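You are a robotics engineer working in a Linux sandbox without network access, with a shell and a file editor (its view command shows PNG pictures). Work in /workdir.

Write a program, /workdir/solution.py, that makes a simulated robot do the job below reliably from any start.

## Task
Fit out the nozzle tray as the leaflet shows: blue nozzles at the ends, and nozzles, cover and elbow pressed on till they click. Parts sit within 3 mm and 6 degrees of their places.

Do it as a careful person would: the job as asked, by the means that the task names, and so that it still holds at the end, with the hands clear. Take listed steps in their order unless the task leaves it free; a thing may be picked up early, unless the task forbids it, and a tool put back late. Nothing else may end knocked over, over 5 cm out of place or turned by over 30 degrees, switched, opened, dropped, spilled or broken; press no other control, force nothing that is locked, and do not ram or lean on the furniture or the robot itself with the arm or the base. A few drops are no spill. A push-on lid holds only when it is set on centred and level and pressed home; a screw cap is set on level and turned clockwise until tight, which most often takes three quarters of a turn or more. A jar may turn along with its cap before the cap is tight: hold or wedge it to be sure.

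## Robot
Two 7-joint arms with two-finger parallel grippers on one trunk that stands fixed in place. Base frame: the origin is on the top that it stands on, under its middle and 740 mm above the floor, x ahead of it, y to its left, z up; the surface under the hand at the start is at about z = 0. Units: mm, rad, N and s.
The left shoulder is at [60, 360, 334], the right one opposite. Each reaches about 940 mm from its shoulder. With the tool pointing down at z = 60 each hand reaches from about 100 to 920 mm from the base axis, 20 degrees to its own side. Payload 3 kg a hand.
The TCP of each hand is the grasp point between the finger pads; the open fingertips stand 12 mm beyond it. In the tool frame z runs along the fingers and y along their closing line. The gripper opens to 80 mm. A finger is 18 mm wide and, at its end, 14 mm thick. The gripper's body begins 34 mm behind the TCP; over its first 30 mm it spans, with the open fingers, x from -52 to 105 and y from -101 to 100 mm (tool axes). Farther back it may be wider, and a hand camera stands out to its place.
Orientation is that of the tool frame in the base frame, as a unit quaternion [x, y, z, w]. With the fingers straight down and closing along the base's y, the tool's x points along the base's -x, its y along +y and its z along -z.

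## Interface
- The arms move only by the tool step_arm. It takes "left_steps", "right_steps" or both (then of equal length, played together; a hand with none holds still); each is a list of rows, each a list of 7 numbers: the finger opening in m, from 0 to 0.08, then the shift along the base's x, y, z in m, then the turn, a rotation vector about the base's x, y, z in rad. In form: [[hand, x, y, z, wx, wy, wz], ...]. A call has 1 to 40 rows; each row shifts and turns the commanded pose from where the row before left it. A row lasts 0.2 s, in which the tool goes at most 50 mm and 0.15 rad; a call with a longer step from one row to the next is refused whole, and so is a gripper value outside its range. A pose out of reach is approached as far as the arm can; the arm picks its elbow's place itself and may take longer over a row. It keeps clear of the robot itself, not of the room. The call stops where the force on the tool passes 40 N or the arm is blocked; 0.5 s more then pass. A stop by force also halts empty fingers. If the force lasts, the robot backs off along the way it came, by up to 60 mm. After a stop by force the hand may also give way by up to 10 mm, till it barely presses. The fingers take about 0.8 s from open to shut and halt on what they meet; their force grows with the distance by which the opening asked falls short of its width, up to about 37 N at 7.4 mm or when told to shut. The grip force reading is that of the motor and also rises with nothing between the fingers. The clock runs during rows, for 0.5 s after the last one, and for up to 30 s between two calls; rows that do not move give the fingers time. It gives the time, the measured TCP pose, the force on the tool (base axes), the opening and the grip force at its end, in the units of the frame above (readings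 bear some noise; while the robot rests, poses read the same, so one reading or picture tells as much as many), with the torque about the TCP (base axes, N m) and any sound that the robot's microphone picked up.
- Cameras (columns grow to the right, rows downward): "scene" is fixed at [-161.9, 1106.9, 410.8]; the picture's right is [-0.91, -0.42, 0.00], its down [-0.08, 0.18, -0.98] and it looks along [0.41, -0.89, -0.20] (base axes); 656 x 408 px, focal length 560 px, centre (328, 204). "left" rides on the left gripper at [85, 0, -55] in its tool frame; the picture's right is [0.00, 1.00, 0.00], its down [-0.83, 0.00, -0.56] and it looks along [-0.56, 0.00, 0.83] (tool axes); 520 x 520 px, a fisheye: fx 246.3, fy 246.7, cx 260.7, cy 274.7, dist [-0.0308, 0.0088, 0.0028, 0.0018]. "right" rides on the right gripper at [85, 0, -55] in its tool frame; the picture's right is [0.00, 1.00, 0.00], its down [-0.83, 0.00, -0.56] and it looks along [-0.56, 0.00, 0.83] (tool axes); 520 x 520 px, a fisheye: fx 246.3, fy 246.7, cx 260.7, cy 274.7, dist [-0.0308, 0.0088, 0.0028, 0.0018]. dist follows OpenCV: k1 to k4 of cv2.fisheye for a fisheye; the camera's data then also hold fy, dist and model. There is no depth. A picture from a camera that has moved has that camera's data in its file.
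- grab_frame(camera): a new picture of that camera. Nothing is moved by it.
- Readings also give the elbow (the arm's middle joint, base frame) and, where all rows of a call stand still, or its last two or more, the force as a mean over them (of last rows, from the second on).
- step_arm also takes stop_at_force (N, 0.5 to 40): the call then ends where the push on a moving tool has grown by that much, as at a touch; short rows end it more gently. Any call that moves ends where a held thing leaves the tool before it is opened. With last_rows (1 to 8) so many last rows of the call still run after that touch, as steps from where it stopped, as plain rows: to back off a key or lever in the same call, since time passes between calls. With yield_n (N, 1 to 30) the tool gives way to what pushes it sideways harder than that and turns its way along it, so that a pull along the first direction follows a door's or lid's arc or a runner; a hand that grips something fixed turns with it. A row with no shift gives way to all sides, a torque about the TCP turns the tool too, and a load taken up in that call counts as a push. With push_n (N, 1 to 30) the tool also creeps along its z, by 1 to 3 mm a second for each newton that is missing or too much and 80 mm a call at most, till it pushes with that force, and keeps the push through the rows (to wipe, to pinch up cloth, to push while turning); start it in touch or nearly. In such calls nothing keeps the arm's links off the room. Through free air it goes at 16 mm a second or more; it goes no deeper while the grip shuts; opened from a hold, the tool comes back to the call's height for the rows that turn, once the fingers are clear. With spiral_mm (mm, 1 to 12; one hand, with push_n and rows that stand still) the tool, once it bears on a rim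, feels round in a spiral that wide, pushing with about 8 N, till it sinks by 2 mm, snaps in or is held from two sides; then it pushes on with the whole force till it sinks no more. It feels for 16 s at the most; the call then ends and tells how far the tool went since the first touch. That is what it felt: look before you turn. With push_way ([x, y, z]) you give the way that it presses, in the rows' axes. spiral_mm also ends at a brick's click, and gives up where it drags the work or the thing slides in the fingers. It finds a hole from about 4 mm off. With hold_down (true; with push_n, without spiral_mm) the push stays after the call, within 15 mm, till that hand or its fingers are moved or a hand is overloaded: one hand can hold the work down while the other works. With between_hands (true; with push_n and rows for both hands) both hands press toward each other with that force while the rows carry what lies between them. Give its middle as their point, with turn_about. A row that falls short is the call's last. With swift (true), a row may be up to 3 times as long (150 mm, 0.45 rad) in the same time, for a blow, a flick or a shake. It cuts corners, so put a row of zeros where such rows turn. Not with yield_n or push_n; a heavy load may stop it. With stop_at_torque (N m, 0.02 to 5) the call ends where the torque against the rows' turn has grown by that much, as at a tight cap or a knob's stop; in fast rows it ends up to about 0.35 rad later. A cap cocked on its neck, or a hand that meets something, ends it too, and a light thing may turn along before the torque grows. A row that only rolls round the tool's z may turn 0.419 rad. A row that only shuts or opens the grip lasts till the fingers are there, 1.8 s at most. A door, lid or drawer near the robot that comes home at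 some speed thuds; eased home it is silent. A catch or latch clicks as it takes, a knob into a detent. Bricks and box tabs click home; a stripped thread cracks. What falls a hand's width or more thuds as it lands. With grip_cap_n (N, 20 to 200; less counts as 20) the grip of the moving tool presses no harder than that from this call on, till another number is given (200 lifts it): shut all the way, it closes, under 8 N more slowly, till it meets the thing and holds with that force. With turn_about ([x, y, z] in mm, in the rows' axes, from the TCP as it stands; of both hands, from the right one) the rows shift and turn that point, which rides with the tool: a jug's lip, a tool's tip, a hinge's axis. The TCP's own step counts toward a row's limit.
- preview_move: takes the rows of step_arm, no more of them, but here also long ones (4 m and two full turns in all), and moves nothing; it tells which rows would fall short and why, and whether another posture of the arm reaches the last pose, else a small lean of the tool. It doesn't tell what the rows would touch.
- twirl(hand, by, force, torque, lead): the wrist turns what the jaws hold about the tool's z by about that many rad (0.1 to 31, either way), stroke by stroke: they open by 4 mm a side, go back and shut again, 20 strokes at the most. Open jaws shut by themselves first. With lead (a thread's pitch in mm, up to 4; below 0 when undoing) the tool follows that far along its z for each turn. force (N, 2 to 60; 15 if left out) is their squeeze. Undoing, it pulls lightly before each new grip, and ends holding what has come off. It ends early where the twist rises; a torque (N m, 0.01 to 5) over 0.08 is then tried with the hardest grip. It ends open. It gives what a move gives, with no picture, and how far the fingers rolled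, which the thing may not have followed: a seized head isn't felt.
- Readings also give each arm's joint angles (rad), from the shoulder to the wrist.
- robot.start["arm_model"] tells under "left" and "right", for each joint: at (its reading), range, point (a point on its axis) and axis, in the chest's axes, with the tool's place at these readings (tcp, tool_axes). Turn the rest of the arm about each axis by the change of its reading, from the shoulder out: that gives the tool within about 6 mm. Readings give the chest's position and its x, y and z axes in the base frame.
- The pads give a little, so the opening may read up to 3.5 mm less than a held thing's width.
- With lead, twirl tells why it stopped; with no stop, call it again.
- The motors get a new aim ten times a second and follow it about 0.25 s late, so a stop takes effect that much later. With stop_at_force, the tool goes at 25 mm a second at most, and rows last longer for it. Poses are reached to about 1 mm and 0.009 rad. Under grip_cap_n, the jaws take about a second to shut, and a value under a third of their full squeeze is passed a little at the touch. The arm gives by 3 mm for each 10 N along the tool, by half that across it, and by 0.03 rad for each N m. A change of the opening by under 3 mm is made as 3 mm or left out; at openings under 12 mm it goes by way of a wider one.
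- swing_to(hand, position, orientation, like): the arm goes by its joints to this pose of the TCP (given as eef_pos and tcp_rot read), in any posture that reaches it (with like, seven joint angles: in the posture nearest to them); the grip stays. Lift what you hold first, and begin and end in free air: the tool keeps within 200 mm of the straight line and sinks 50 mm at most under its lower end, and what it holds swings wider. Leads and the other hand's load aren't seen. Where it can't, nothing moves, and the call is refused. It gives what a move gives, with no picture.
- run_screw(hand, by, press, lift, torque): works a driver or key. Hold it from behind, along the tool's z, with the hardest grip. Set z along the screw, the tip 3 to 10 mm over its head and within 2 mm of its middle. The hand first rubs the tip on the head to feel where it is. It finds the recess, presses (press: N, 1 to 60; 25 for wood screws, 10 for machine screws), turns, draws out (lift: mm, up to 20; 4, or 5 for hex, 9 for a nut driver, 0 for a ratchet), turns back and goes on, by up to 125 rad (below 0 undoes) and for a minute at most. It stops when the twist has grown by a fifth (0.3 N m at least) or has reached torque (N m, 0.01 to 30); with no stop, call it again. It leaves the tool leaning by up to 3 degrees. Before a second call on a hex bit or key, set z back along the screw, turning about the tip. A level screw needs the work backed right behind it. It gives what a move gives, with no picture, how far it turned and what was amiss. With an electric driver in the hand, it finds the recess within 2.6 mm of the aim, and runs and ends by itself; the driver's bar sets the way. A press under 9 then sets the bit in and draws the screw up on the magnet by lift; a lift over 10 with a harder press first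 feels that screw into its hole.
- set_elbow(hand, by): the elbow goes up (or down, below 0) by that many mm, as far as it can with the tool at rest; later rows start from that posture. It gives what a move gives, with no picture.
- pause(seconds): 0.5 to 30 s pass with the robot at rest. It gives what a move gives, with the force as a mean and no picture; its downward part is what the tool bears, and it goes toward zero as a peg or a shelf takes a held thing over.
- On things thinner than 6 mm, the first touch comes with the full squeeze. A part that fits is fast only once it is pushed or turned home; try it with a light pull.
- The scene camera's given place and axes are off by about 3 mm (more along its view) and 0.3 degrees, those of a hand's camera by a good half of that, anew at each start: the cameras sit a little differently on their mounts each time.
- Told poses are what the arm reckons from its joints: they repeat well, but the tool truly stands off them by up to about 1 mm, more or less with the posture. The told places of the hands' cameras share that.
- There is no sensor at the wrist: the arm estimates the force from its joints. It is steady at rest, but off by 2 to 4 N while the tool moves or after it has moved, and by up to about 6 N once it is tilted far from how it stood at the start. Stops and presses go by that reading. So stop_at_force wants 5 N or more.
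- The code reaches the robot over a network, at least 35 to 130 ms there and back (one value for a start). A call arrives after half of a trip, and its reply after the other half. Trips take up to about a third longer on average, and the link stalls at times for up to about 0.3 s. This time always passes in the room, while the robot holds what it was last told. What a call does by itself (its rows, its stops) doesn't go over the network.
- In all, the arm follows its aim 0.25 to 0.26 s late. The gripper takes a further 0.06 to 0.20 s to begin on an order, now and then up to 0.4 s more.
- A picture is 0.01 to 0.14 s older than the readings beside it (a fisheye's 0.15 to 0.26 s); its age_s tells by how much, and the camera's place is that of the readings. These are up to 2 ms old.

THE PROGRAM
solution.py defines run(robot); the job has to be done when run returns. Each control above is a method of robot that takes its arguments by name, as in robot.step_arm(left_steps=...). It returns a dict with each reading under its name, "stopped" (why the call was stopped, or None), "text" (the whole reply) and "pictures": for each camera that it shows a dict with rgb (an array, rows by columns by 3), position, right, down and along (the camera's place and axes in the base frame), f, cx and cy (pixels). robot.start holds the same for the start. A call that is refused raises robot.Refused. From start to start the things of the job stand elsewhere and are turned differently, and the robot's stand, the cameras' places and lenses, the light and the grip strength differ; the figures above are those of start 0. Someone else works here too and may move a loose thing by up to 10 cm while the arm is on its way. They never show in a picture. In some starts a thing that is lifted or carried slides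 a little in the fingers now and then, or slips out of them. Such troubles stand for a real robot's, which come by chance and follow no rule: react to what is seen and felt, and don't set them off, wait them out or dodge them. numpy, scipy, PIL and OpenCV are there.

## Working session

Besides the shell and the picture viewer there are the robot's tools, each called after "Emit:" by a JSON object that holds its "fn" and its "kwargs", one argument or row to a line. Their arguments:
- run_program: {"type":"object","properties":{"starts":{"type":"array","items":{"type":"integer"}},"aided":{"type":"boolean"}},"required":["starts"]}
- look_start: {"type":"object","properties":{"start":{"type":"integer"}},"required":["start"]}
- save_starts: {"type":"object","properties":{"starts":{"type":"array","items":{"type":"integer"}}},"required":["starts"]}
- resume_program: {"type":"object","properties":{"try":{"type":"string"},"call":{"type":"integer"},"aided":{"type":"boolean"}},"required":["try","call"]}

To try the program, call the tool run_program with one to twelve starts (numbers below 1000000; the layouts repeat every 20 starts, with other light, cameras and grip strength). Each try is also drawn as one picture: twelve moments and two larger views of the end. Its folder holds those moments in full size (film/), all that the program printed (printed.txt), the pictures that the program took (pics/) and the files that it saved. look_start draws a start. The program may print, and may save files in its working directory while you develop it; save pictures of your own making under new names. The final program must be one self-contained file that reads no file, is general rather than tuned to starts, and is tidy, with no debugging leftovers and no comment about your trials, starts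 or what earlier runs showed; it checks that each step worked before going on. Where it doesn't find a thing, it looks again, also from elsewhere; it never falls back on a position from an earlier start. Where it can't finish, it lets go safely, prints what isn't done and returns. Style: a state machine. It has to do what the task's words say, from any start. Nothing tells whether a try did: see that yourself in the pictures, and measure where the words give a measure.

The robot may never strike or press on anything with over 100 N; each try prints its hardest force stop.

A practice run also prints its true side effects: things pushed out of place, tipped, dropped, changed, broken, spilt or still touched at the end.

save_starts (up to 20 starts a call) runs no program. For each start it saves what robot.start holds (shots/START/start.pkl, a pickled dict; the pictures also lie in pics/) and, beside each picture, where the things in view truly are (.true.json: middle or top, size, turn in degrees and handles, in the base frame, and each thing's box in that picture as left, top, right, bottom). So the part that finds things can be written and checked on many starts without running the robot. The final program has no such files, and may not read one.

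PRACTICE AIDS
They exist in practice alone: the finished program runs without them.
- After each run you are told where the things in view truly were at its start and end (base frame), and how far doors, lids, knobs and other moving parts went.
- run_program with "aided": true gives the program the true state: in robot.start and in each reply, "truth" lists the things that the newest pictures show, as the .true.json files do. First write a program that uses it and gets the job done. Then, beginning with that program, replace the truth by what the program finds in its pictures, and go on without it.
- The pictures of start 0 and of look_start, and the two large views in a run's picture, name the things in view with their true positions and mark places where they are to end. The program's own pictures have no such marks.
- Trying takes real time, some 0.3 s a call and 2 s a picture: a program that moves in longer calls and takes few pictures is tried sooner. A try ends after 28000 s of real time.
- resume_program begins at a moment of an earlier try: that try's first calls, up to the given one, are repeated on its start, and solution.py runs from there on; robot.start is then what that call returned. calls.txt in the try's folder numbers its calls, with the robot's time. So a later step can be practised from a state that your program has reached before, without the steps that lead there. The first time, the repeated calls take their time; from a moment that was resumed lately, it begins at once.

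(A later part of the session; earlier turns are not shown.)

```bash
cd /workdir; cat src/60_job.py
```

```text
# ---------------------------------------------------------------- the job

HOVER = 42
SURE = 0.64
CRAMPED = 1.5
WRING = 7.5
MOST_TROUBLES, MOST_PASSES = 24, 260
# The way of a plate's lowest corner: along and across the tray, under its rim, and the plate's pitch and roll.
WAYS_IN = {TRAY_LINER: ((-2.5, -3.4, -4, 1.5, 25), (-2.5, -3.4, 5, 1.5, 25), (1.6, -3.4, 5, 1.5, 25), (1.6, -3.4, 14, 1.5, 25),
                        (0, -3.4, 26, 0, 25), (0, -1.4, 26, 0, 13), (0, 0, 25, 0, 0)),
           TRAY_COVER: ((-2.5, -2.5, -4, 1.2, 6), (-2.5, -2.5, 4.5, 1.2, 6), (1.2, 1, 4.5, 1.2, 6), (1.2, 1, 4.5, 0, 0))}
ASIDE = ((0, 0), (0, 0), (1.5, 0), (-1.5, 0), (0, 1.5), (0, -1.5), (1.7, 1.7), (-1.7, -1.7), (1.7, -1.7), (-1.7, 1.7))
ELBOW_OUT = [-0.6, 0.8, 1.2, 2.6, 0.1, -0.1]
LOOKOUTS = [(320, 0), (320, 250), (320, -250), (320, 480), (320, -480), (460, 130), (460, -130), (460, 400),
            (460, -400), (140, 0), (160, 220), (160, -220), (160, 560), (160, -560), (360, 680), (360, -680)]


class Job:
    """A state machine: each state is a method that does its work, checks it, and returns the next state."""

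    def __init__(self, robot):
        readings = dict(robot.start)
        self.robot, self.scene = robot, Scene()
        self.left, self.right = self.arms = [Arm(robot, side, readings) for side in ("left", "right")]
        self.planner = Planner(self.scene, self.arms)
        self.steps = list(STEPS)
        self.begin_step()

    def begin_step(self):
        self.troubles = self.fumbles = self.misses = self.passes = self.clicks = 0
        self.part = self.grip = self.holder = self.hold = self.held_gap = None
        self.fitter = self.seat = self.seat_turn = None
        self.lookouts = list(LOOKOUTS)
        self.left.unreached, self.right.unreached = [], []

    def run(self):
        state = self.survey
        while state and self.troubles < MOST_TROUBLES and self.passes < MOST_PASSES:
            self.passes += 1
            try:
                state = state()
            except (Trouble, self.robot.Refused) as trouble:
                print(f"{self.step.kind.name}: {trouble}")
                self.troubles += 1
                state = self.recover
        self.finish()

    # ---- helpers

    @property
    def step(self):
        return self.steps[0]

    @property
    def clicked(self):
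        return self.fitter.clicks > self.clicks

    @property
    def offset(self):
        """Where the held part is from its seat."""
        return (inverse(self.seat) @ self.holder.measured @ self.hold)[:3, 3]

    def travel(self, arm, goal, opening=None, alone=True):
        """Take an arm to a pose, turning well in front of the leaflet; if alone, the other arm goes home first."""
        if alone:
            self.send_home(self.planner.other(arm))
            if arm.askew and arm is not self.holder:
                self.straighten(arm)
        limit = np.inf
        if self.scene.leaflet is not None:
            foot = min(apply(self.scene.leaflet, (x, 0, 0))[0] for x in (-LEAFLET_WIDTH / 2, LEAFLET_WIDTH / 2))
            limit = foot - (115 if arm is self.holder and self.part.kind.plate else 55)
        arm.travel(goal, opening, limit)

    def straighten(self, arm):
        """Take an arm up into the open, and there back into the plain posture."""
        high = at_height(upright(arm.aim), 270)
        self.travel(arm, shift(min(0, 380 - high[0, 3])) @ high, alone=False)
        with suppress(self.robot.Refused):
            arm.swing(arm.aim)

    def send_home(self, arm):
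        if arm.askew and not arm.at_home:
            self.straighten(arm)
        if not arm.at_home:
            self.travel(arm, arm.home, alone=False)
        if arm.askew:
            arm.swing(arm.home)

    def holding(self):
        return self.holder is not None and abs(self.holder.gap - self.held_gap) < 0.45 * self.held_gap

    def check_hold(self):
        if not self.holding():
            raise Trouble("it has slipped out of the fingers")

    def close_on(self, arm, width, T):
        """Shut the fingers on the part, which is at pose T, and make this arm its holder."""
        gap = arm.grip(0)
        if not (0.45 * width if self.grip.makeshift else width - 3.5) < gap < width + 2:
            raise Trouble(f"the fingers closed to {gap:.1f} mm, not on {width:.0f} mm")
        self.holder, self.held_gap, self.hold = arm, gap, inverse(arm.measured) @ T
        self.hold[1, 3] -= apply(self.hold, (0, 0, inverse(self.hold)[2, 3]))[1]

    def let_go(self):
        arm, self.holder = self.holder, None
        arm.grip(arm.gap + RELEASE + 0.7)
        return arm

    def sight(self, view, without=None):
        """A view with all that can hide a thing's edges in it."""
        held = [(self.part.kind.shape, view.tool @ self.hold)] if self.holder and without is not self.part else []
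        return view, self.scene.blockers(without) + own_hand(view) + held

    def find_in_hand(self, view):
        """Measure the hold anew, for a part may have slid or turned between the pads."""
        kind, sights = self.part.kind, [self.sight(view, self.part)]
        pads, T = view.tool @ shift(z=TIP / 2), view.tool @ self.hold
        fits = []
        for slid in (False, True):
            if slid:
                T = search_edges(kind.shape, T, sights, (2, 0, 7, 0, 18, 0), (1, 1, 1, 1, 3, 1), pads)
            if len(kind.turns) < 3:
                T = search_edges(kind.shape, T, sights, (0, 0, 0, 0, 0, 15), (1,) * 5 + (0.3 if kind.plate else 2,), T)
            sigma = (1.5, 0.4, 1.5, 0.7, 3, 4) if slid or kind.plate else (0.15, 0.4, 0.3, 0.5, 0.3, 4)
            fits.append(fit_edges(kind.shape, T, sights, sigma, pads))
        fit = fits[fits[1].support > fits[0].support + 0.15]
        if fit.support < 0.35:
            raise Trouble("it is not made out in the hand")
        self.hold = inverse(view.tool) @ fit.T

    def find_seat(self, views):
        """Measure the seat anew, for the tray has some play. The first view is the one from higher up."""
        step, base = self.step, self.scene.base(self.step)
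        sights = [self.sight(view, base) for view in views]
        T = at_height(level(base.T), LEVELS[base.kind])
        T = search_edges(base.kind.shape, T, sights[:1], (4, 4, 0, 0, 0, 0), (1,) * 6)
        fit = fit_edges(base.kind.shape, T, sights, (2, 2, 0.7, 0.15, 0.15, 1), reaches=(3, 2, 1.5))
        if fit.support < 0.3:
            raise Trouble(f"the {base.kind.name} is not made out")
        base.T = T = fit.T
        if step.kind.shape is NOZZLE:
            # The stem ends in the tray's own hole, over which the liner has play again.
            sights = [self.sight(view, self.scene.tray) for view in views]
            tray = fit_edges(TRAY, raised(T, -LINER_TOP), sights, (0.8, 0.8, 0.4, 0.1, 0.1, 0.3), reaches=(2, 1.5, 1.5))
            T = blend(T, at_height(tray.T, T[2, 3]), 0.6)
        self.seat = T @ step.seat

    def seat_tool(self):
        """The holder's pose when the part is in its seat."""
        return self.seat @ self.seat_turn @ inverse(self.hold)

    def look_over(self, p):
        """Look down on a point with the arm that does it best; None if neither can."""
        choices = [(self.planner.viewing(arm, p, 0, (190, 260)), arm) for arm in self.arms]
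        choice, arm = min(choices, key=lambda item: item[0].cost + 0.001 * np.linalg.norm(item[1].shoulder[:2] - p[:2]))
        if choice.pose is not None:
            self.travel(arm, choice.pose, 80)
            return Plan(arm.look())

    # ---- states: finding

    def survey(self):
        plans = []
        for arm, y in ((self.right, -190), (self.right, -420), (self.left, 40), (self.left, 270)):
            self.travel(arm, pointing_down((370, y, 230), 0), 80)
            plans.append(Plan(arm.look()))
        self.scene.set_up([plan.view for plan in plans])
        while self.scene.kit is None and self.lookouts:
            plans += filter(None, [self.look_over(self.lookouts.pop(0))])
            self.scene.set_up([plan.view for plan in plans])
        if self.scene.kit is None:
            print("The tray is nowhere to be seen.")
            return None
        for plan in plans:
            self.scene.update(plan)
        return self.choose

    def choose(self):
        """Decide on the part for the next step, first of all one that has fallen into the tray, and on the arm."""
        if not self.steps:
            return None
        things = [t for t in self.scene.loose if t.kind is self.step.kind]
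        choices = [(self.planner.picking(self.step, t), t) for t in things]
        choices = [(grip, t) for grip, t in choices if grip.arm]
        if not choices:
            return self.search
        self.grip, self.part = min(choices, key=lambda item: (
            item[1].score < SURE, not self.scene.in_tray(item[1].T), item[0].cost))
        return self.inspect

    def search(self):
        """Look from the next lookout; after the first few, with nothing taken for granted."""
        if len(self.lookouts) == len(LOOKOUTS) - 3:
            self.scene.fallen.add(self.step.kind)
            self.left.unreached, self.right.unreached = [], []
        if not self.lookouts:
            print(f"No {self.step.kind.name} is to be seen within reach.")
            return None
        plan = self.look_over(self.lookouts.pop(0))
        if plan:
            self.scene.update(plan)
        return self.choose

    def inspect(self):
        """Find the part and its neighbours anew from close by, and settle the grip."""
        arm, old = self.grip.arm, self.part
        viewpoint = self.planner.viewing(arm, old.middle, yaw_of(self.grip.tool), (105, 150, 200), old).pose
        if viewpoint is None:
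            return self.approach
        self.travel(arm, viewpoint, 50)
        view = arm.look()
        self.scene.loose.remove(old)
        self.scene.update(Plan(view))
        fresh = [t for t in self.scene.loose if t.kind is old.kind and t.view is view and t.score > SURE - 0.04
                 and np.linalg.norm(t.middle - old.middle) < 30]
        self.part = min(fresh, key=lambda t: np.linalg.norm(t.middle - old.middle), default=old)
        if not fresh:
            fit = fit_edges(old.kind.shape, old.T, [self.sight(view)], (2, 2, 3, 3, 3, 5))
            if fit.support > 0.65:
                self.part = Thing(old.kind, fit.T, view, fit.support)
                self.scene.note(self.part)
            elif old.score < SURE:
                self.scene.loose = [t for t in self.scene.loose if t.score >= SURE or t.view is not view]
                return self.choose
            else:
                self.lookouts = [old.middle] + LOOKOUTS
                raise Trouble("it is not where it was seen")
        self.grip = self.planner.picking(self.step, self.part, variety=np.clip(self.fumbles - 1, 0, 4))
        if not self.grip.arm:
            return self.choose
        return self.make_room if self.grip.room < CRAMPED else self.approach

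    # ---- states: taking

    def make_room(self):
        """Turn first to a neighbour that lies in the fingers' way, if that one is easier to take away."""
        near = [t for t in self.scene.loose
                if t is not self.part and not t.upright and np.linalg.norm(t.middle - self.part.middle) < 45]
        for thing in near:
            grip = self.planner.picking(self.step, thing)
            if grip.room > self.grip.room + 1:
                self.grip, self.part = grip._replace(makeshift=True), thing
        return self.approach

    def approach(self):
        """Hover over the part, see that it is still there, and correct the grip."""
        arm, part = self.grip.arm, self.part
        self.travel(arm, raised(self.grip.tool, HOVER), self.grip.opening)
        sights = [self.sight(arm.look())]
        T = search_edges(part.kind.shape, part.T, sights, (3, 3, 0, 0, 0, 0), (1,) * 6)
        fit = fit_edges(part.kind.shape, T, sights, (1.5, 1.5, 0.6, 1, 1, 3), reaches=(3, 2, 1.5))
        if fit.support < 0.42:
            raise Trouble("it is not under the hand")
        moved = fit.T @ inverse(part.T)
        tool = pose(apply(moved, self.grip.tool[:3, 3])) @ turn(EZ, heading(moved[:3, 0])) @ pose(R=self.grip.tool[:3, :3])
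        self.grip, part.T = self.grip._replace(tool=tool), fit.T
        return self.pick

    def pick(self):
        arm, tool = self.grip.arm, self.grip.tool
        arm.move(raised(tool, HOVER - 8))
        short = arm.feel(tool, step=3)
        if short > 3:
            raise Trouble(f"the fingers met something {short:.0f} mm early")
        if short:
            arm.slide([raised(arm.aim, 1.5)])
        self.close_on(arm, self.grip.width, self.part.T)
        self.scene.loose.remove(self.part)
        arm.move(raised(arm.aim, 30), step=10)
        self.check_hold()
        return self.route

    def route(self):
        """The holder fits the part itself, passes it on, or lays it down for a better grip."""
        if self.grip.makeshift:
            return self.lay_down
        ways = ((self.planner.fitting(self.step, self.holder, self.hold).cost, self.present),
                (self.planner.taking(self.step, self.holder, self.hold, self.held_gap).cost, self.hand_over),
                (LAY_DOWN_COST + 3, self.lay_down))
        return min(ways, key=lambda way: way[0])[1]

    def hand_over(self):
        giver, kind = self.holder, self.part.kind
        taker = self.planner.other(giver)
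        meeting = self.planner.meeting(giver, self.hold)
        grip = self.planner.taking(self.step, giver, self.hold, self.held_gap).pose
        self.travel(giver, upright(meeting))
        giver.move(meeting)
        self.check_hold()
        T = giver.measured @ self.hold
        ready = T @ grip @ shift(z=-100)
        taker.swing(raised(ready, 120), ELBOW_OUT + [-2.8 if abs(yaw_of(ready)) > 90 else 0.35])
        taker.go(taker.line(ready) + taker.line(T @ grip @ shift(z=-32), 30, ready), kind.top[1] + 16)
        view = taker.look()
        sights = [(view, own_hand(view) + [(hand_shape(giver.gap), meeting)])]
        T = search_edges(kind.shape, T, sights, (6, 2, 5, 0, 15, 0), (1.5, 1, 1.25, 1, 5, 1), meeting)
        fit = fit_edges(kind.shape, T, sights, (2, 1.5, 2, 6, 3, 1.5), meeting)
        self.check_hold()
        if fit.support < 0.35:
            raise Trouble("it is not made out in the other hand")
        taker.move(fit.T @ grip @ shift(z=-20))
        if taker.feel(fit.T @ grip, step=3) > 2:
            raise Trouble("the taking hand met something early")
        self.close_on(taker, kind.top[1], fit.T)
        giver.grip(giver.gap + 12)
        giver.move(giver.aim @ shift(z=-80), step=20)
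        self.send_home(giver)
        taker.move(upright(taker.aim))
        taker.raise_elbow()
        self.check_hold()
        return self.route

    def lay_down(self):
        arm = self.holder
        T = self.planner.laying(self.part, arm, self.hold).pose
        if T is None:
            raise Trouble("there is no free place for it")
        tool = T @ inverse(self.hold)
        self.travel(arm, raised(tool, 15))
        self.check_hold()
        arm.feel(raised(tool, -1))
        self.let_go()
        arm.move(raised(arm.aim, 30), step=10)
        self.scene.loose.append(Thing(self.part.kind, T, self.part.view))
        self.fumbles += 1
        return self.choose

    # ---- states: fitting

    def present(self):
        """Bring the part over its seat, measuring both on the way down."""
        arm = self.holder
        self.seat, self.seat_turn = self.scene.seat(self.step), self.planner.fitting(self.step, arm, self.hold).pose
        above = at_height(self.seat_tool(), TRAVEL_HEIGHT)
        aside = pose(-35 * unit(above[:3, 0] * (1, 1, 0))) @ above
        self.travel(arm, aside if arm.reaches(aside) else above)
        views = []
        for last in (False, True):
            self.check_hold()
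            views.append(arm.look())
            self.find_in_hand(views[-1])
            self.find_seat(views)
            if not last:
                goal = raised(self.seat_tool(), self.step.depth + 8)
                over = at_height(goal, arm.aim[2, 3])
                arm.go(arm.line(over) + arm.line(goal, 10, over))
        return self.slip_in if self.part.kind.plate else self.insert

    def slip_in(self):
        """Dip a far corner of a plate into the tray, slide it up to the end wall, and lower the rest after it."""
        arm, corner = self.holder, np.array([146, 27, self.part.kind.points[:, 2].min()])
        far = turn(EZ, 0 if self.seat[:3, 1] @ self.scene.kit[:3, 1] > 0 else 180)
        path, start = [], arm.aim
        for along, aside, sunk, pitch, roll in WAYS_IN[self.part.kind]:
            tilted = pose(corner) @ turn(EY, pitch) @ turn(EX, -roll) @ pose(-corner)
            move = far @ shift(along, aside, self.step.depth - sunk) @ tilted @ far
            goal = self.seat @ move @ inverse(self.seat) @ self.seat_tool()
            path += arm.line(goal, 2, start) + [goal]
            start = goal
        arm.slide(path, stop_at_force=15)
        return self.insert

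    def insert(self):
        """Lower the part toward its seat till it touches; after a miss, the next try is a little aside."""
        arm, step, tool = self.holder, self.step, self.seat_tool()
        if not step.kind.plate:
            tool = tool @ shift(*ASIDE[self.misses % len(ASIDE)])
            arm.move(raised(tool, step.depth + 4))
        self.fitter, self.clicks = arm, arm.clicks
        short = arm.feel(raised(tool, -1), step=1.5) - 1
        self.check_hold()
        if short > step.depth + 3:
            raise Trouble(f"it has met something {short:.0f} mm above its seat")
        return self.wring if short > step.caught * step.clicks + 1 and not step.kind.plate else self.push_home

    def wring(self):
        """Work in a part that is tight, or that sticks on the rim, by turning it to and fro; it may turn in the grip."""
        arm, step, home = self.holder, self.step, self.seat_tool()[2, 3]
        if step.clicks:
            arm.push(14, home + step.caught + 1, WRING, skid=1.4)
        else:
            arm.push(25, home - 0.3, WRING, skid=2)
        self.check_hold()
        self.find_in_hand(arm.look())
        if len(step.kind.turns) == 1:
            arm.slide(arm.line(pose(arm.aim[:3, 3], self.seat_tool()[:3, :3])))
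        if step.clicks and not self.clicked and self.offset[2] < step.depth - 3:
            arm.feel(at_height(arm.aim, self.seat_tool()[2, 3] - 1), step=1.5)
        return self.push_home

    def push_home(self):
        """Push a part that has gone in till it clicks, and let it go."""
        arm, step = self.holder, self.step
        if step.clicks and not self.clicked and self.offset[2] < step.caught + 3:
            arm.push(23, self.seat_tool()[2, 3] - 3, skid=1.4)
            if not self.clicked:
                self.find_in_hand(arm.look())
        self.check_hold()
        high, beside = self.offset[2], np.hypot(*self.offset[:2])
        if not self.clicked and (high > step.caught or beside > 4):
            self.misses += 1
            raise Trouble(f"it has landed {high:.0f} mm above its seat and {beside:.0f} mm beside it")
        self.part.T = self.seat @ self.seat_turn
        self.let_go()
        arm.move(raised(arm.aim, 24), step=6)
        return self.press if step.clicks else self.check

    def press(self):
        """Press the part level, and home if it has not clicked yet, with the shut fingertips."""
        arm = self.fitter
        top = apply(self.part.T, (0, 0, self.part.kind.points[:, 2].max()))
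        tool = pointing_down(top + TIP * EZ, yaw_of(arm.aim))
        arm.move(raised(tool, 14), 0)
        arm.feel(raised(tool, -3), step=1.5)
        if not self.clicked:
            arm.push(34, tool[2, 3] - 3)
        arm.push(14, tool[2, 3] - 3)
        arm.move(raised(tool, 14))
        return self.check

    def check(self):
        """See that the part sits in its seat."""
        arm, step, seat = self.fitter, self.step, self.part.T
        arm.move(at_height(upright(arm.aim), max(100, seat[2, 3] + 60)), 50)
        sights = [self.sight(arm.look(), self.part)]
        T = search_edges(step.kind.shape, seat, sights, (2, 2, 0, 0, 0, 0), (1,) * 6)
        fit = fit_edges(step.kind.shape, T, sights, (1.5, 1.5, 1, 1, 1, 5), reaches=(3, 2, 1.5))
        seen = fit.support > 0.4 and rows_between(seat, fit.T, 4) < 1
        if not seen and not self.clicked:
            self.scene.note(Thing(step.kind, fit.T, sights[0][0]))
            raise Trouble("it does not sit in its seat")
        if step.clicks and not (seen and self.clicked):
            print(f"The {step.kind.name} was not both heard to click and seen in its seat.")
        self.part.T = level((fit.T if seen else seat) @ inverse(self.seat_turn))
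        self.scene.fitted.append(self.part)
        self.steps.pop(0)
        self.begin_step()
        return self.choose

    # ---- states: troubles and the end

    def recover(self):
        """Get the hands into free air, then go on with what is still held or look for the part again."""
        lost = self.holder is not None and not self.holding()
        if lost:
            self.lookouts, self.holder = [self.holder.aim[:3, 3]] + LOOKOUTS, None
        self.fumbles += not lost and self.holder is None
        self.scene.fallen.add(self.step.kind)
        for arm in self.arms:
            if arm is not self.holder and not arm.at_home:
                arm.grip(max(arm.opening, arm.gap + RELEASE))
                with suppress(Trouble):
                    arm.move(arm.aim @ shift(z=-45), step=10)
        if self.scene.kit is None:
            return self.survey
        if self.holder:
            self.draw_up()
            return self.route
        return self.search if lost else self.choose

    def draw_up(self):
        """Lift what is held; out of the tray it is wrung, lest it take the light tray along."""
        arm = self.holder
        for _ in range(5):
            if not self.part.kind.plate and self.scene.in_tray(arm.aim @ self.hold, 20):
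                arm.slide(arm.wringing(3, WRING))
        arm.move(raised(arm.aim, 25), step=10)

    def finish(self):
        """Set down what is still held, take the hands clear, and tell how far the job got."""
        for action in (self.set_down, lambda: self.send_home(self.left), lambda: self.send_home(self.right)):
            try:
                action()
            except (Trouble, self.robot.Refused) as trouble:
                print(f"At the end: {trouble}")
        left = ", ".join(step.kind.name for step in self.steps)
        print(f"Not done: {left}" if left else "The tray is fitted out.")

    def set_down(self):
        if self.holding():
            self.draw_up()
            self.part.T = self.holder.aim @ self.hold
            self.lay_down()


def run(robot):
    Job(robot).run()
```

```bash
cd /workdir; cat src/50_arm.py src/55_plan.py
```

```text
# ---------------------------------------------------------------- the arms

ROW_SHIFT, ROW_TURN = 45.0, 0.14
REACH = (296, 778)
ROLL_SPAN = 156
TRAVEL_HEIGHT = 122.0
GIVE = 0.3
SCATTER = np.r_[0.8, 0.8, 0.8, 0.006, 0.006, 0.006]


class Trouble(Exception):
    """A step did not go as planned."""


def rows_between(A, B, step=ROW_SHIFT):
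    return max(np.linalg.norm((B - A)[:3, 3]) / step, np.linalg.norm(rotation_between(A, B)) / ROW_TURN)


def lean_of(T):
    """The rotation vector by which the tool leans out of the upright."""
    return unit(np.cross(-EZ, T[:3, 2])) * np.radians(angle(-EZ, T[:3, 2]))


def yaw_of(T):
    return heading(-Rotation.from_rotvec(-lean_of(T)).apply(T[:3, 0]))


def upright(T):
    return pointing_down(T[:3, 3], yaw_of(T))


class Arm:
    """One arm with its gripper and camera. Poses are kept in the frame in which its camera's place is told."""

    def __init__(self, robot, side, readings):
        self.robot, self.side, self.readings = robot, side, readings
        self.sign = 1 if side == "left" else -1
        self.shoulder = np.array([60.0, self.sign * 360.0, 334.0])
        self.home = pointing_down((330, self.sign * 600, 300), 0)
        self.opening, self.mount, self.biases, self.unreached = 80.0, None, [], []
        self.clicks = 0
        self.aim = self.take(robot.start).tool

    @property
    def gap(self):
        return self.readings[self.side + "_finger_gap"]

    @property
    def bias(self):
        return np.median(self.biases[-5:], axis=0)

    @property
    def measured(self):
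        return pose(self.readings[self.side + "_eef_pos"] + self.bias,
                    Rotation.from_quat(self.readings[self.side + "_tcp_rot"]).as_matrix())

    def take(self, reply):
        view = View(reply["pictures"][self.side], self.gap)
        if self.mount is None and self.gap > 70:
            self.mount = calibrate_mount(view)
        if self.mount is not None:
            view.set_mount(self.mount)
        self.biases.append(view.tool[:3, 3] - self.readings[self.side + "_eef_pos"])
        return view

    def look(self):
        return self.take(self.robot.grab_frame(camera=self.side))

    def polar(self, T):
        """A pose as azimuth, radius, height, roll and lean about the shoulder, where the roll has no jump."""
        d = T[:3, 3] - self.shoulder
        roll = wrap(yaw_of(T) - heading(d) + 45 * self.sign)
        return np.r_[heading(d), np.hypot(*d[:2]), T[2, 3], roll, lean_of(T)[:2]]

    def from_polar(self, q):
        azimuth, radius, z, roll = q[:4]
        p = self.shoulder + radius * turn(EZ, azimuth)[:3, 0]
        return twist([p[0], p[1], z, q[4], q[5], 0]) @ pointing_down((0, 0, 0), roll + azimuth - 45 * self.sign)

    def stretch(self, p):
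        """0 where the wrist stands easily over p, growing toward the arm's limits, and infinite beyond them."""
        radius = np.hypot(*(p - self.shoulder)[:2])
        return max(0, REACH[0] + 45 - radius, radius - REACH[1] + 25) / 15 if REACH[0] <= radius <= REACH[1] else np.inf

    def strain(self, T):
        """The same for a pose, with the wrist's roll and the nearness of the other arm's foot."""
        roll = abs(self.polar(T)[3])
        off_other_arm = np.hypot(*(apply(T, HAND_ENDS) - self.shoulder * (1, -1, 1)).T[:2]).min()
        unreached = any(rows_between(T, at_height(U, T[2, 3]), 15) < 2 for U in self.unreached)
        if roll > ROLL_SPAN or off_other_arm < 118 or unreached:
            return np.inf
        wrist = self.stretch(apply(T, (0, 0, -200))) + roll / 400 + max(0, roll - 125) / 15
        return wrist + max(0, 145 - off_other_arm) / 20

    def crossing(self, T):
        """The strain of a pose, and more where the wrist comes so near the other arm's shoulder that it may be halted."""
        apart = np.hypot(*(apply(T, (0, 0, -200)) - self.shoulder * (1, -1, 1))[:2])
        return self.strain(T) + max(0, 270 - apart) / 4

    def reaches(self, T):
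        return self.strain(T) < np.inf

    def follow(self, path, opening=None, **options):
        """Run through the poses, one a row. A stop or a row that falls short ends it and is told in the reply."""
        self.opening = self.opening if opening is None else opening
        for first in range(0, len(path), 40):
            poses = [self.aim] + path[first:first + 40]
            rows = [[self.opening / 1000, *(B[:3, 3] - A[:3, 3]) / 1000, *rotation_between(A, B)]
                    for A, B in zip(poses, poses[1:])]
            reply = self.robot.step_arm(**{self.side + "_steps": np.array(rows).tolist()}, **options)
            self.readings.update(reply)
            self.aim = poses[-1]
            self.clicks += any(sound in str(reply.get("heard")) for sound in ("snap", "click"))
            reply["halted"] = reply["stopped"] or ("out of reach" if "out of reach" in reply["text"] else None)
            if reply["halted"] == "out of reach":
                self.unreached.append(path[-1])
            if reply["halted"] and "row's line" in reply["halted"]:
                way = unit(poses[-1][:3, 3] - poses[0][:3, 3])
                self.aim = pose(way * (way @ (self.measured - poses[-1])[:3, 3])) @ poses[-1]
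            elif reply["halted"]:
                self.aim = self.measured
            if reply["halted"]:
                break
        return reply

    def line(self, goal, step=ROW_SHIFT, start=None):
        start = self.aim if start is None else start
        n = int(np.ceil(rows_between(start, goal, step) - 1e-6))
        return [blend(start, goal, (i + 1) / n) for i in range(n)]

    def sweep(self, start, goal):
        """A straight way that keeps off the shoulder, with the wrist rolling the way its joint allows."""
        a, b = self.polar(start), self.polar(goal)

        def at(s):
            q, d = a + s * (b - a), blend(start, goal, s)[:3, 3] - self.shoulder
            return self.from_polar([heading(d), max(np.hypot(*d[:2]), min(q[1], REACH[0] + 15)), *q[2:]])

        n = 1
        while True:
            path = [at(s) for s in np.linspace(0, 1, n + 1)]
            longest = max(rows_between(A, B) for A, B in zip(path, path[1:]))
            if longest <= 1:
                return path[1:]
            n = int(n * longest) + 1

    def settle(self):
        """Bring the aim in line with the resting tool, but for the arm's scatter; tells how far apart they were."""
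        miss = np.r_[(self.measured - self.aim)[:3, 3], rotation_between(self.aim, self.measured)]
        drift = twist(miss - 0.7 * np.clip(miss, -SCATTER, SCATTER))
        self.aim = pose(self.aim[:3, 3] + drift[:3, 3], drift[:3, :3] @ self.aim[:3, :3])
        return np.linalg.norm(miss[:3])

    def slide(self, path, opening=None, **options):
        """Follow a path, maybe in light touch with something, and rest at its end; if out of reach, go back along it."""
        way = [self.aim] + path
        halted = self.follow(path + way[-1:], opening, **options)["halted"]
        if halted == "out of reach":
            back = way[:max(1, np.argmin([rows_between(self.aim, T) for T in way]))][::-1]
            self.follow(self.line(back[0]) + back[1:] + back[-1:])
        if halted:
            raise Trouble(f"the {self.side} arm was halted: {halted}")

    def go(self, path, opening=None):
        """Follow a path through free air and make sure that its end is reached."""
        goal = path[-1] if path else self.aim
        for _ in range(2):
            self.slide(path, opening)
            if self.settle() < 2.5:
                return
            path = self.line(goal)
        self.unreached.append(goal)
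        raise Trouble(f"the {self.side} arm falls short")

    def move(self, goal, opening=None, step=ROW_SHIFT):
        self.go(self.line(goal, step), opening)

    def travel(self, goal, opening=None, limit=np.inf):
        """Rise, draw back behind the limit in x, swing round the shoulder, and come forward and down on the goal."""
        high = [at_height(T, max(T[2, 3], TRAVEL_HEIGHT)) for T in (self.aim, goal)]
        back = [shift(min(0, limit + 0.5 * (T[2, 3] - TRAVEL_HEIGHT) - T[0, 3])) @ T for T in high]
        self.go(self.line(high[0]) + self.line(back[0], start=high[0]) + self.sweep(*back)
                + self.line(high[1], start=back[1]) + self.line(goal, start=high[1]), opening)

    @property
    def at_home(self):
        return rows_between(self.aim, self.home) < 0.2

    @property
    def askew(self):
        """Whether the upper arm or the forearm has rolled far out of the plain posture."""
        return np.abs(self.readings[self.side + "_joint angles"])[[2, 4]].max() > 1.15

    def swing(self, goal, like=None):
        """Go by the joints, through free air, into a posture like the given one; by default the plain one."""
        azimuth, _, _, roll = self.polar(goal)[:4]
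        plain = [np.radians(-self.sign * azimuth), 0, 0, 2.4, 0, 0.9, np.radians(self.sign * roll - 45)]
        reply = self.robot.swing_to(hand=self.side, position=(goal[:3, 3] - self.bias).tolist(), like=like or plain,
                                    orientation=Rotation.from_matrix(goal[:3, :3]).as_quat().tolist())
        self.readings.update(reply)
        self.aim = self.measured if reply["stopped"] else goal
        if reply["stopped"]:
            raise Trouble(f"the {self.side} arm was halted: {reply['stopped']}")

    def raise_elbow(self):
        self.readings.update(self.robot.set_elbow(hand=self.side, by=200))

    def wringing(self, rise, degrees):
        """Four poses that rise by that much while the tool turns to and fro."""
        return [raised(self.aim, rise * i / 4) @ turn(EZ, degrees * way) for i, way in enumerate((1, 0, -1, 0), 1)]

    def feel(self, goal, force=8, step=2):
        """Go slowly toward the goal and stop at a touch; tells how far short of it the tool is."""
        halted = self.follow(self.line(goal, step) + [goal], stop_at_force=force)["halted"]
        short = np.linalg.norm((self.measured - goal)[:3, 3])
        if halted == "out of reach" or not halted and short > 5:
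            self.aim = self.measured
            self.unreached.append(goal)
            raise Trouble(f"the {self.side} arm falls short")
        return short if halted else 0.0

    def push(self, force, lowest, wring=0.0, skid=np.inf):
        """Press down by steps, wringing to and fro by some degrees, then ease off.

        It ends at a click, at that force, at that lowest height, or where the tool skids so far without sinking.
        """
        pressing, clicks, start = 0.0, self.clicks, self.measured
        for _ in range(16):
            moved = (self.measured - start)[:3, 3]
            skidded = np.hypot(*moved[:2]) + moved[2] > skid
            if self.clicks > clicks or pressing > force or self.measured[2, 3] < lowest or skidded:
                break
            reply = self.follow(self.wringing(-2, wring))
            pressing = reply[self.side + "_ft_force"][2]
            if reply["halted"]:
                break
        self.follow([raised(self.aim, GIVE * max(0, pressing - 4))])

    def grip(self, opening):
        self.follow([self.aim], opening)
        return self.gap

# ---------------------------------------------------------------- choosing grips and poses by their cost

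RELEASE = 4.5
HAND_OVER_COST, LAY_DOWN_COST = 1.0, 7.0
MIDDLE = np.array([410.0, 0.0, 135.0])

Choice = namedtuple("Choice", "cost pose")
Way = namedtuple("Way", "cost tool width makeshift")
Grip = namedtuple("Grip", "cost arm tool opening width makeshift room")
NO_CHOICE, NO_GRIP = Choice(np.inf, None), Grip(np.inf, None, None, 0, 0, False, -np.inf)


def cheapest(choices):
    return min(choices, key=lambda choice: choice.cost, default=NO_CHOICE)


def tightness(room):
    return 3 * max(0.0, 3.5 - room)


def tipped(hold):
    """The attitude nearest to lying in which a lean of the tool can bring a held part."""
    leant = (pointing_down((0, 0, 0), 0) @ turn(EY, lean) @ hold for lean in range(-48, 21, 4))
    return min(leant, key=lambda T: abs(T[2, 2]))


def ways_to_take(thing):
    """The ways to take a thing from above by its top or square to its axis."""
    kind, T = thing.kind, thing.T
    if thing.upright:
        if angle(T[:3, 2], EZ) < 6:
            T = level(T)
        for yaw, lean in product([t for t in kind.turns if t < 180], (0, 15, -15)):
            for grip in kind.top_grips(lean):
                yield Way(abs(lean) / 3, T @ turn(EZ, yaw) @ grip, kind.top[1], False)
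        return
    yaw, deep = heading(T[:3, 2]), kind.width / 2 - 2
    for (along, width), flip, lean, bite in product(kind.sides, (0, 180), (0, 15, -15, -30), (deep, 0.6 * deep)):
        tool = pointing_down(apply(T, (0, 0, along)), yaw + flip) @ turn(EY, lean) @ shift(z=bite - TIP)
        yield Way(abs(lean) / 15 + (bite < deep) + (width == kind.width), tool, width, False)


def ways_to_pinch(thing):
    """Makeshift ways to shift a lying thing: the pads meet two of its outermost points that face each other."""
    P = apply(thing.T, thing.kind.shape.surface(1.2))
    for yaw, lean, clearance, x in product(range(0, 180, 10), (0, 15, -15, 30, -30), (2, 5), np.arange(-20, 20.1, 2.5)):
        spot = (*thing.middle[:2], P[:, 2].min() + clearance + abs(lean) / 6)
        tips = pointing_down(spot, yaw) @ shift(x) @ turn(EY, lean)
        Q = apply(inverse(tips), P)
        between = Q[(np.abs(Q[:, 0]) < 10.5) & (Q[:, 2] < 0.5)]
        well_in = between[(np.abs(between[:, 0]) < 6.5) & (between[:, 2] < -2)]
        if len(well_in):
            low, high = between[:, 1].min(), between[:, 1].max()
            one, other = well_in[well_in[:, 1] < low + 0.25], well_in[well_in[:, 1] > high - 0.25]
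            slant = np.linalg.norm((one[:, None] - other)[..., ::2], axis=-1).min(initial=np.inf) / (high - low + 0.1)
            if slant < 0.4:
                cost = LAY_DOWN_COST + 6 * slant + abs(x) / 6 + clearance / 5 + abs(lean) / 8
                for flip in (0, 180):
                    yield Way(cost, tips @ shift(0, (low + high) / 2, -TIP) @ turn(EZ, flip), high - low, True)


class Planner:
    """Chooses how to take, pass on, lay down and fit a part. A hold is a part's pose in its holder's tool frame."""

    def __init__(self, scene, arms):
        self.scene, self.arms = scene, arms
        self.chance = np.random.default_rng(0)

    def other(self, arm):
        return self.arms[self.arms[0] is arm]

    def picking(self, step, thing, variety=0.0):
        """The best grip on a thing, counting what has to follow from it; variety brings other grips into play."""
        ways = [*ways_to_take(thing), *([] if thing.upright or thing.kind.plate else ways_to_pinch(thing))]
        ways = [way._replace(cost=way.cost + variety * self.chance.random()) for way in ways]
        best = NO_GRIP
        for way, (margin, extra) in product(sorted(ways, key=lambda way: way.cost), ((12, 0), (7, 1))):
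            costs = [(way.cost + extra + arm.crossing(way.tool), arm) for arm in self.arms]
            if min(cost for cost, _ in costs) < best.cost:
                room = self.scene.room(way.tool, way.width + margin)
                for cost, arm in costs:
                    cost += tightness(room)
                    if cost < best.cost:
                        cost += self.sequel(step, thing, arm, way)
                    grip = Grip(cost, arm, way.tool, way.width + margin, way.width, way.makeshift, room)
                    best = cheapest([best, grip])
        return best

    def sequel(self, step, thing, arm, way):
        """What it costs to go on from a grip: by fitting, by a hand-over or by laying the thing down."""
        hold = inverse(way.tool) @ thing.T
        if thing.upside_down:
            return LAY_DOWN_COST * (not way.makeshift) + 10 * abs(tipped(hold)[2, 2])
        if way.makeshift or thing.kind is not step.kind:
            return LAY_DOWN_COST * (not way.makeshift)
        return min(cheapest(self.seatings(step, arm, hold)).cost, self.taking(step, arm, hold, way.width).cost,
                   LAY_DOWN_COST)

    def seatings(self, step, arm, hold):
        """The turns about the seat's axis in which this arm can reach to fit the part."""
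        if angle(hold[:3, 2], -EZ) < 28:
            for turned in (turn(EZ, yaw) for yaw in step.kind.turns):
                strain = arm.strain(self.scene.seat(step) @ turned @ inverse(hold))
                if strain < np.inf:
                    yield Choice(strain, turned)

    def fitting(self, step, arm, hold):
        """Of those turns, the one that leaves the fingers most room to open and the camera a sight of the seat."""
        seat, choices = self.scene.seat(step), []
        for cost, turned in self.seatings(step, arm, hold):
            tool = seat @ turned @ inverse(hold)
            spot, eye = apply(inverse(self.scene.kit), [seat[:3, 3], raised(tool @ MOUNT, 12)[:3, 3]])
            cost += tightness(self.scene.room(tool, step.kind.top[1] + RELEASE)) / 3
            choices.append(Choice(cost + 0.4 * TRAY.hides(spot[None] + EZ, eye, 0)[0], turned))
        return cheapest(choices)

    @staticmethod
    def meeting(giver, hold):
        """Where the giver holds a part out, with its top toward the other arm and half upright."""
        lean = angle(hold[:3, 2], -EZ) - 45
        return pointing_down(MIDDLE + 60 * giver.sign * EY, -90 * giver.sign) @ turn(EY, -lean)

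    def taking(self, step, giver, hold, width):
        """The top grip in which the other hand best takes the part over."""
        choices, taker = [], self.other(giver)
        if hold[0, 2] < -0.7 and angle(hold[:3, 2], -EZ) < 112:
            for grip in step.kind.top_grips():
                room = hand_shape(width).distance(apply(hold @ grip, hand_points(step.kind.top[1] + 12))).min()
                if room > 1.5:
                    cost = HAND_OVER_COST + abs(yaw_of(self.meeting(giver, hold) @ hold @ grip)) / 600
                    cost += tightness(room) + cheapest(self.seatings(step, taker, inverse(grip))).cost
                    choices.append(Choice(cost, grip))
        return cheapest(choices)

    def laying(self, thing, arm, hold):
        """A free place on the board, handy for both arms, for a part: as it rested, but not upside down."""
        kit, kind, choices = self.scene.kit, thing.kind, []
        rest = tipped(hold) if thing.upside_down else level(thing.T) if kind.plate else thing.T
        rest = kind.grounded(rest, BOARD_TOP)
        outline = apply(rest, kind.points[::3])
        wanted = 12 if kind.plate else 32
        spots = apply(kit, [(x, y, 0) for x in range(-320, 321, 20) for y in range(70, 211, 20)])
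        for spot, yaw in product(spots[self.scene.spacing(spots + 20 * EZ) > wanted / 2 + 8], ROUND):
            T = pose(spot) @ turn(EZ, yaw) @ rest
            cost = np.linalg.norm((spot - MIDDLE)[:2]) / 100 + min(30, sum(a.stretch(spot) for a in self.arms))
            if angle(T[:3, 2], EZ) > 45:
                cost += max(0, abs(heading(T[:3, 2])) - 30) / 10
            choices.append(Choice(cost, T))
        best = NO_CHOICE
        for cost, T in sorted(choices, key=lambda choice: choice.cost):
            if cost >= best.cost:
                break
            P = apply(T @ inverse(rest), outline)
            inner = apply(inverse(kit), P)
            if np.all((BOARD.lo + 12 < inner)[:, :2] & (inner < BOARD.hi - 12)[:, :2]):
                cost += arm.crossing(T @ inverse(hold))
                if cost < best.cost:
                    cost += max(0, wanted - self.scene.spacing(P).min()) * 8 / wanted
                    best = cheapest([best, Choice(cost + tightness(self.scene.room(T @ inverse(hold), 45)), T)])
        return best

    def viewing(self, arm, p, yaw, heights, thing=None):
        """A pose of the tool from which its camera looks down on point p and, if one is given, on all of a thing."""
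        choices = []
        for z, turned, back in product(heights, range(-180, 180, 30), (60, 30, 0, 100)):
            T = pointing_down((p[0], p[1], z), yaw + turned) @ shift(-back)
            choices.append(Choice((z - heights[0]) / 20 + abs(turned) / 45 + abs(60 - back) / 30 + arm.crossing(T), T))
        for choice in sorted(choices, key=lambda choice: choice.cost):
            if choice.cost < np.inf and (thing is None or thing.shows_from(choice.pose)):
                if self.scene.kit is None or self.scene.room(choice.pose, 80) > 12:
                    return choice
        return NO_CHOICE
```

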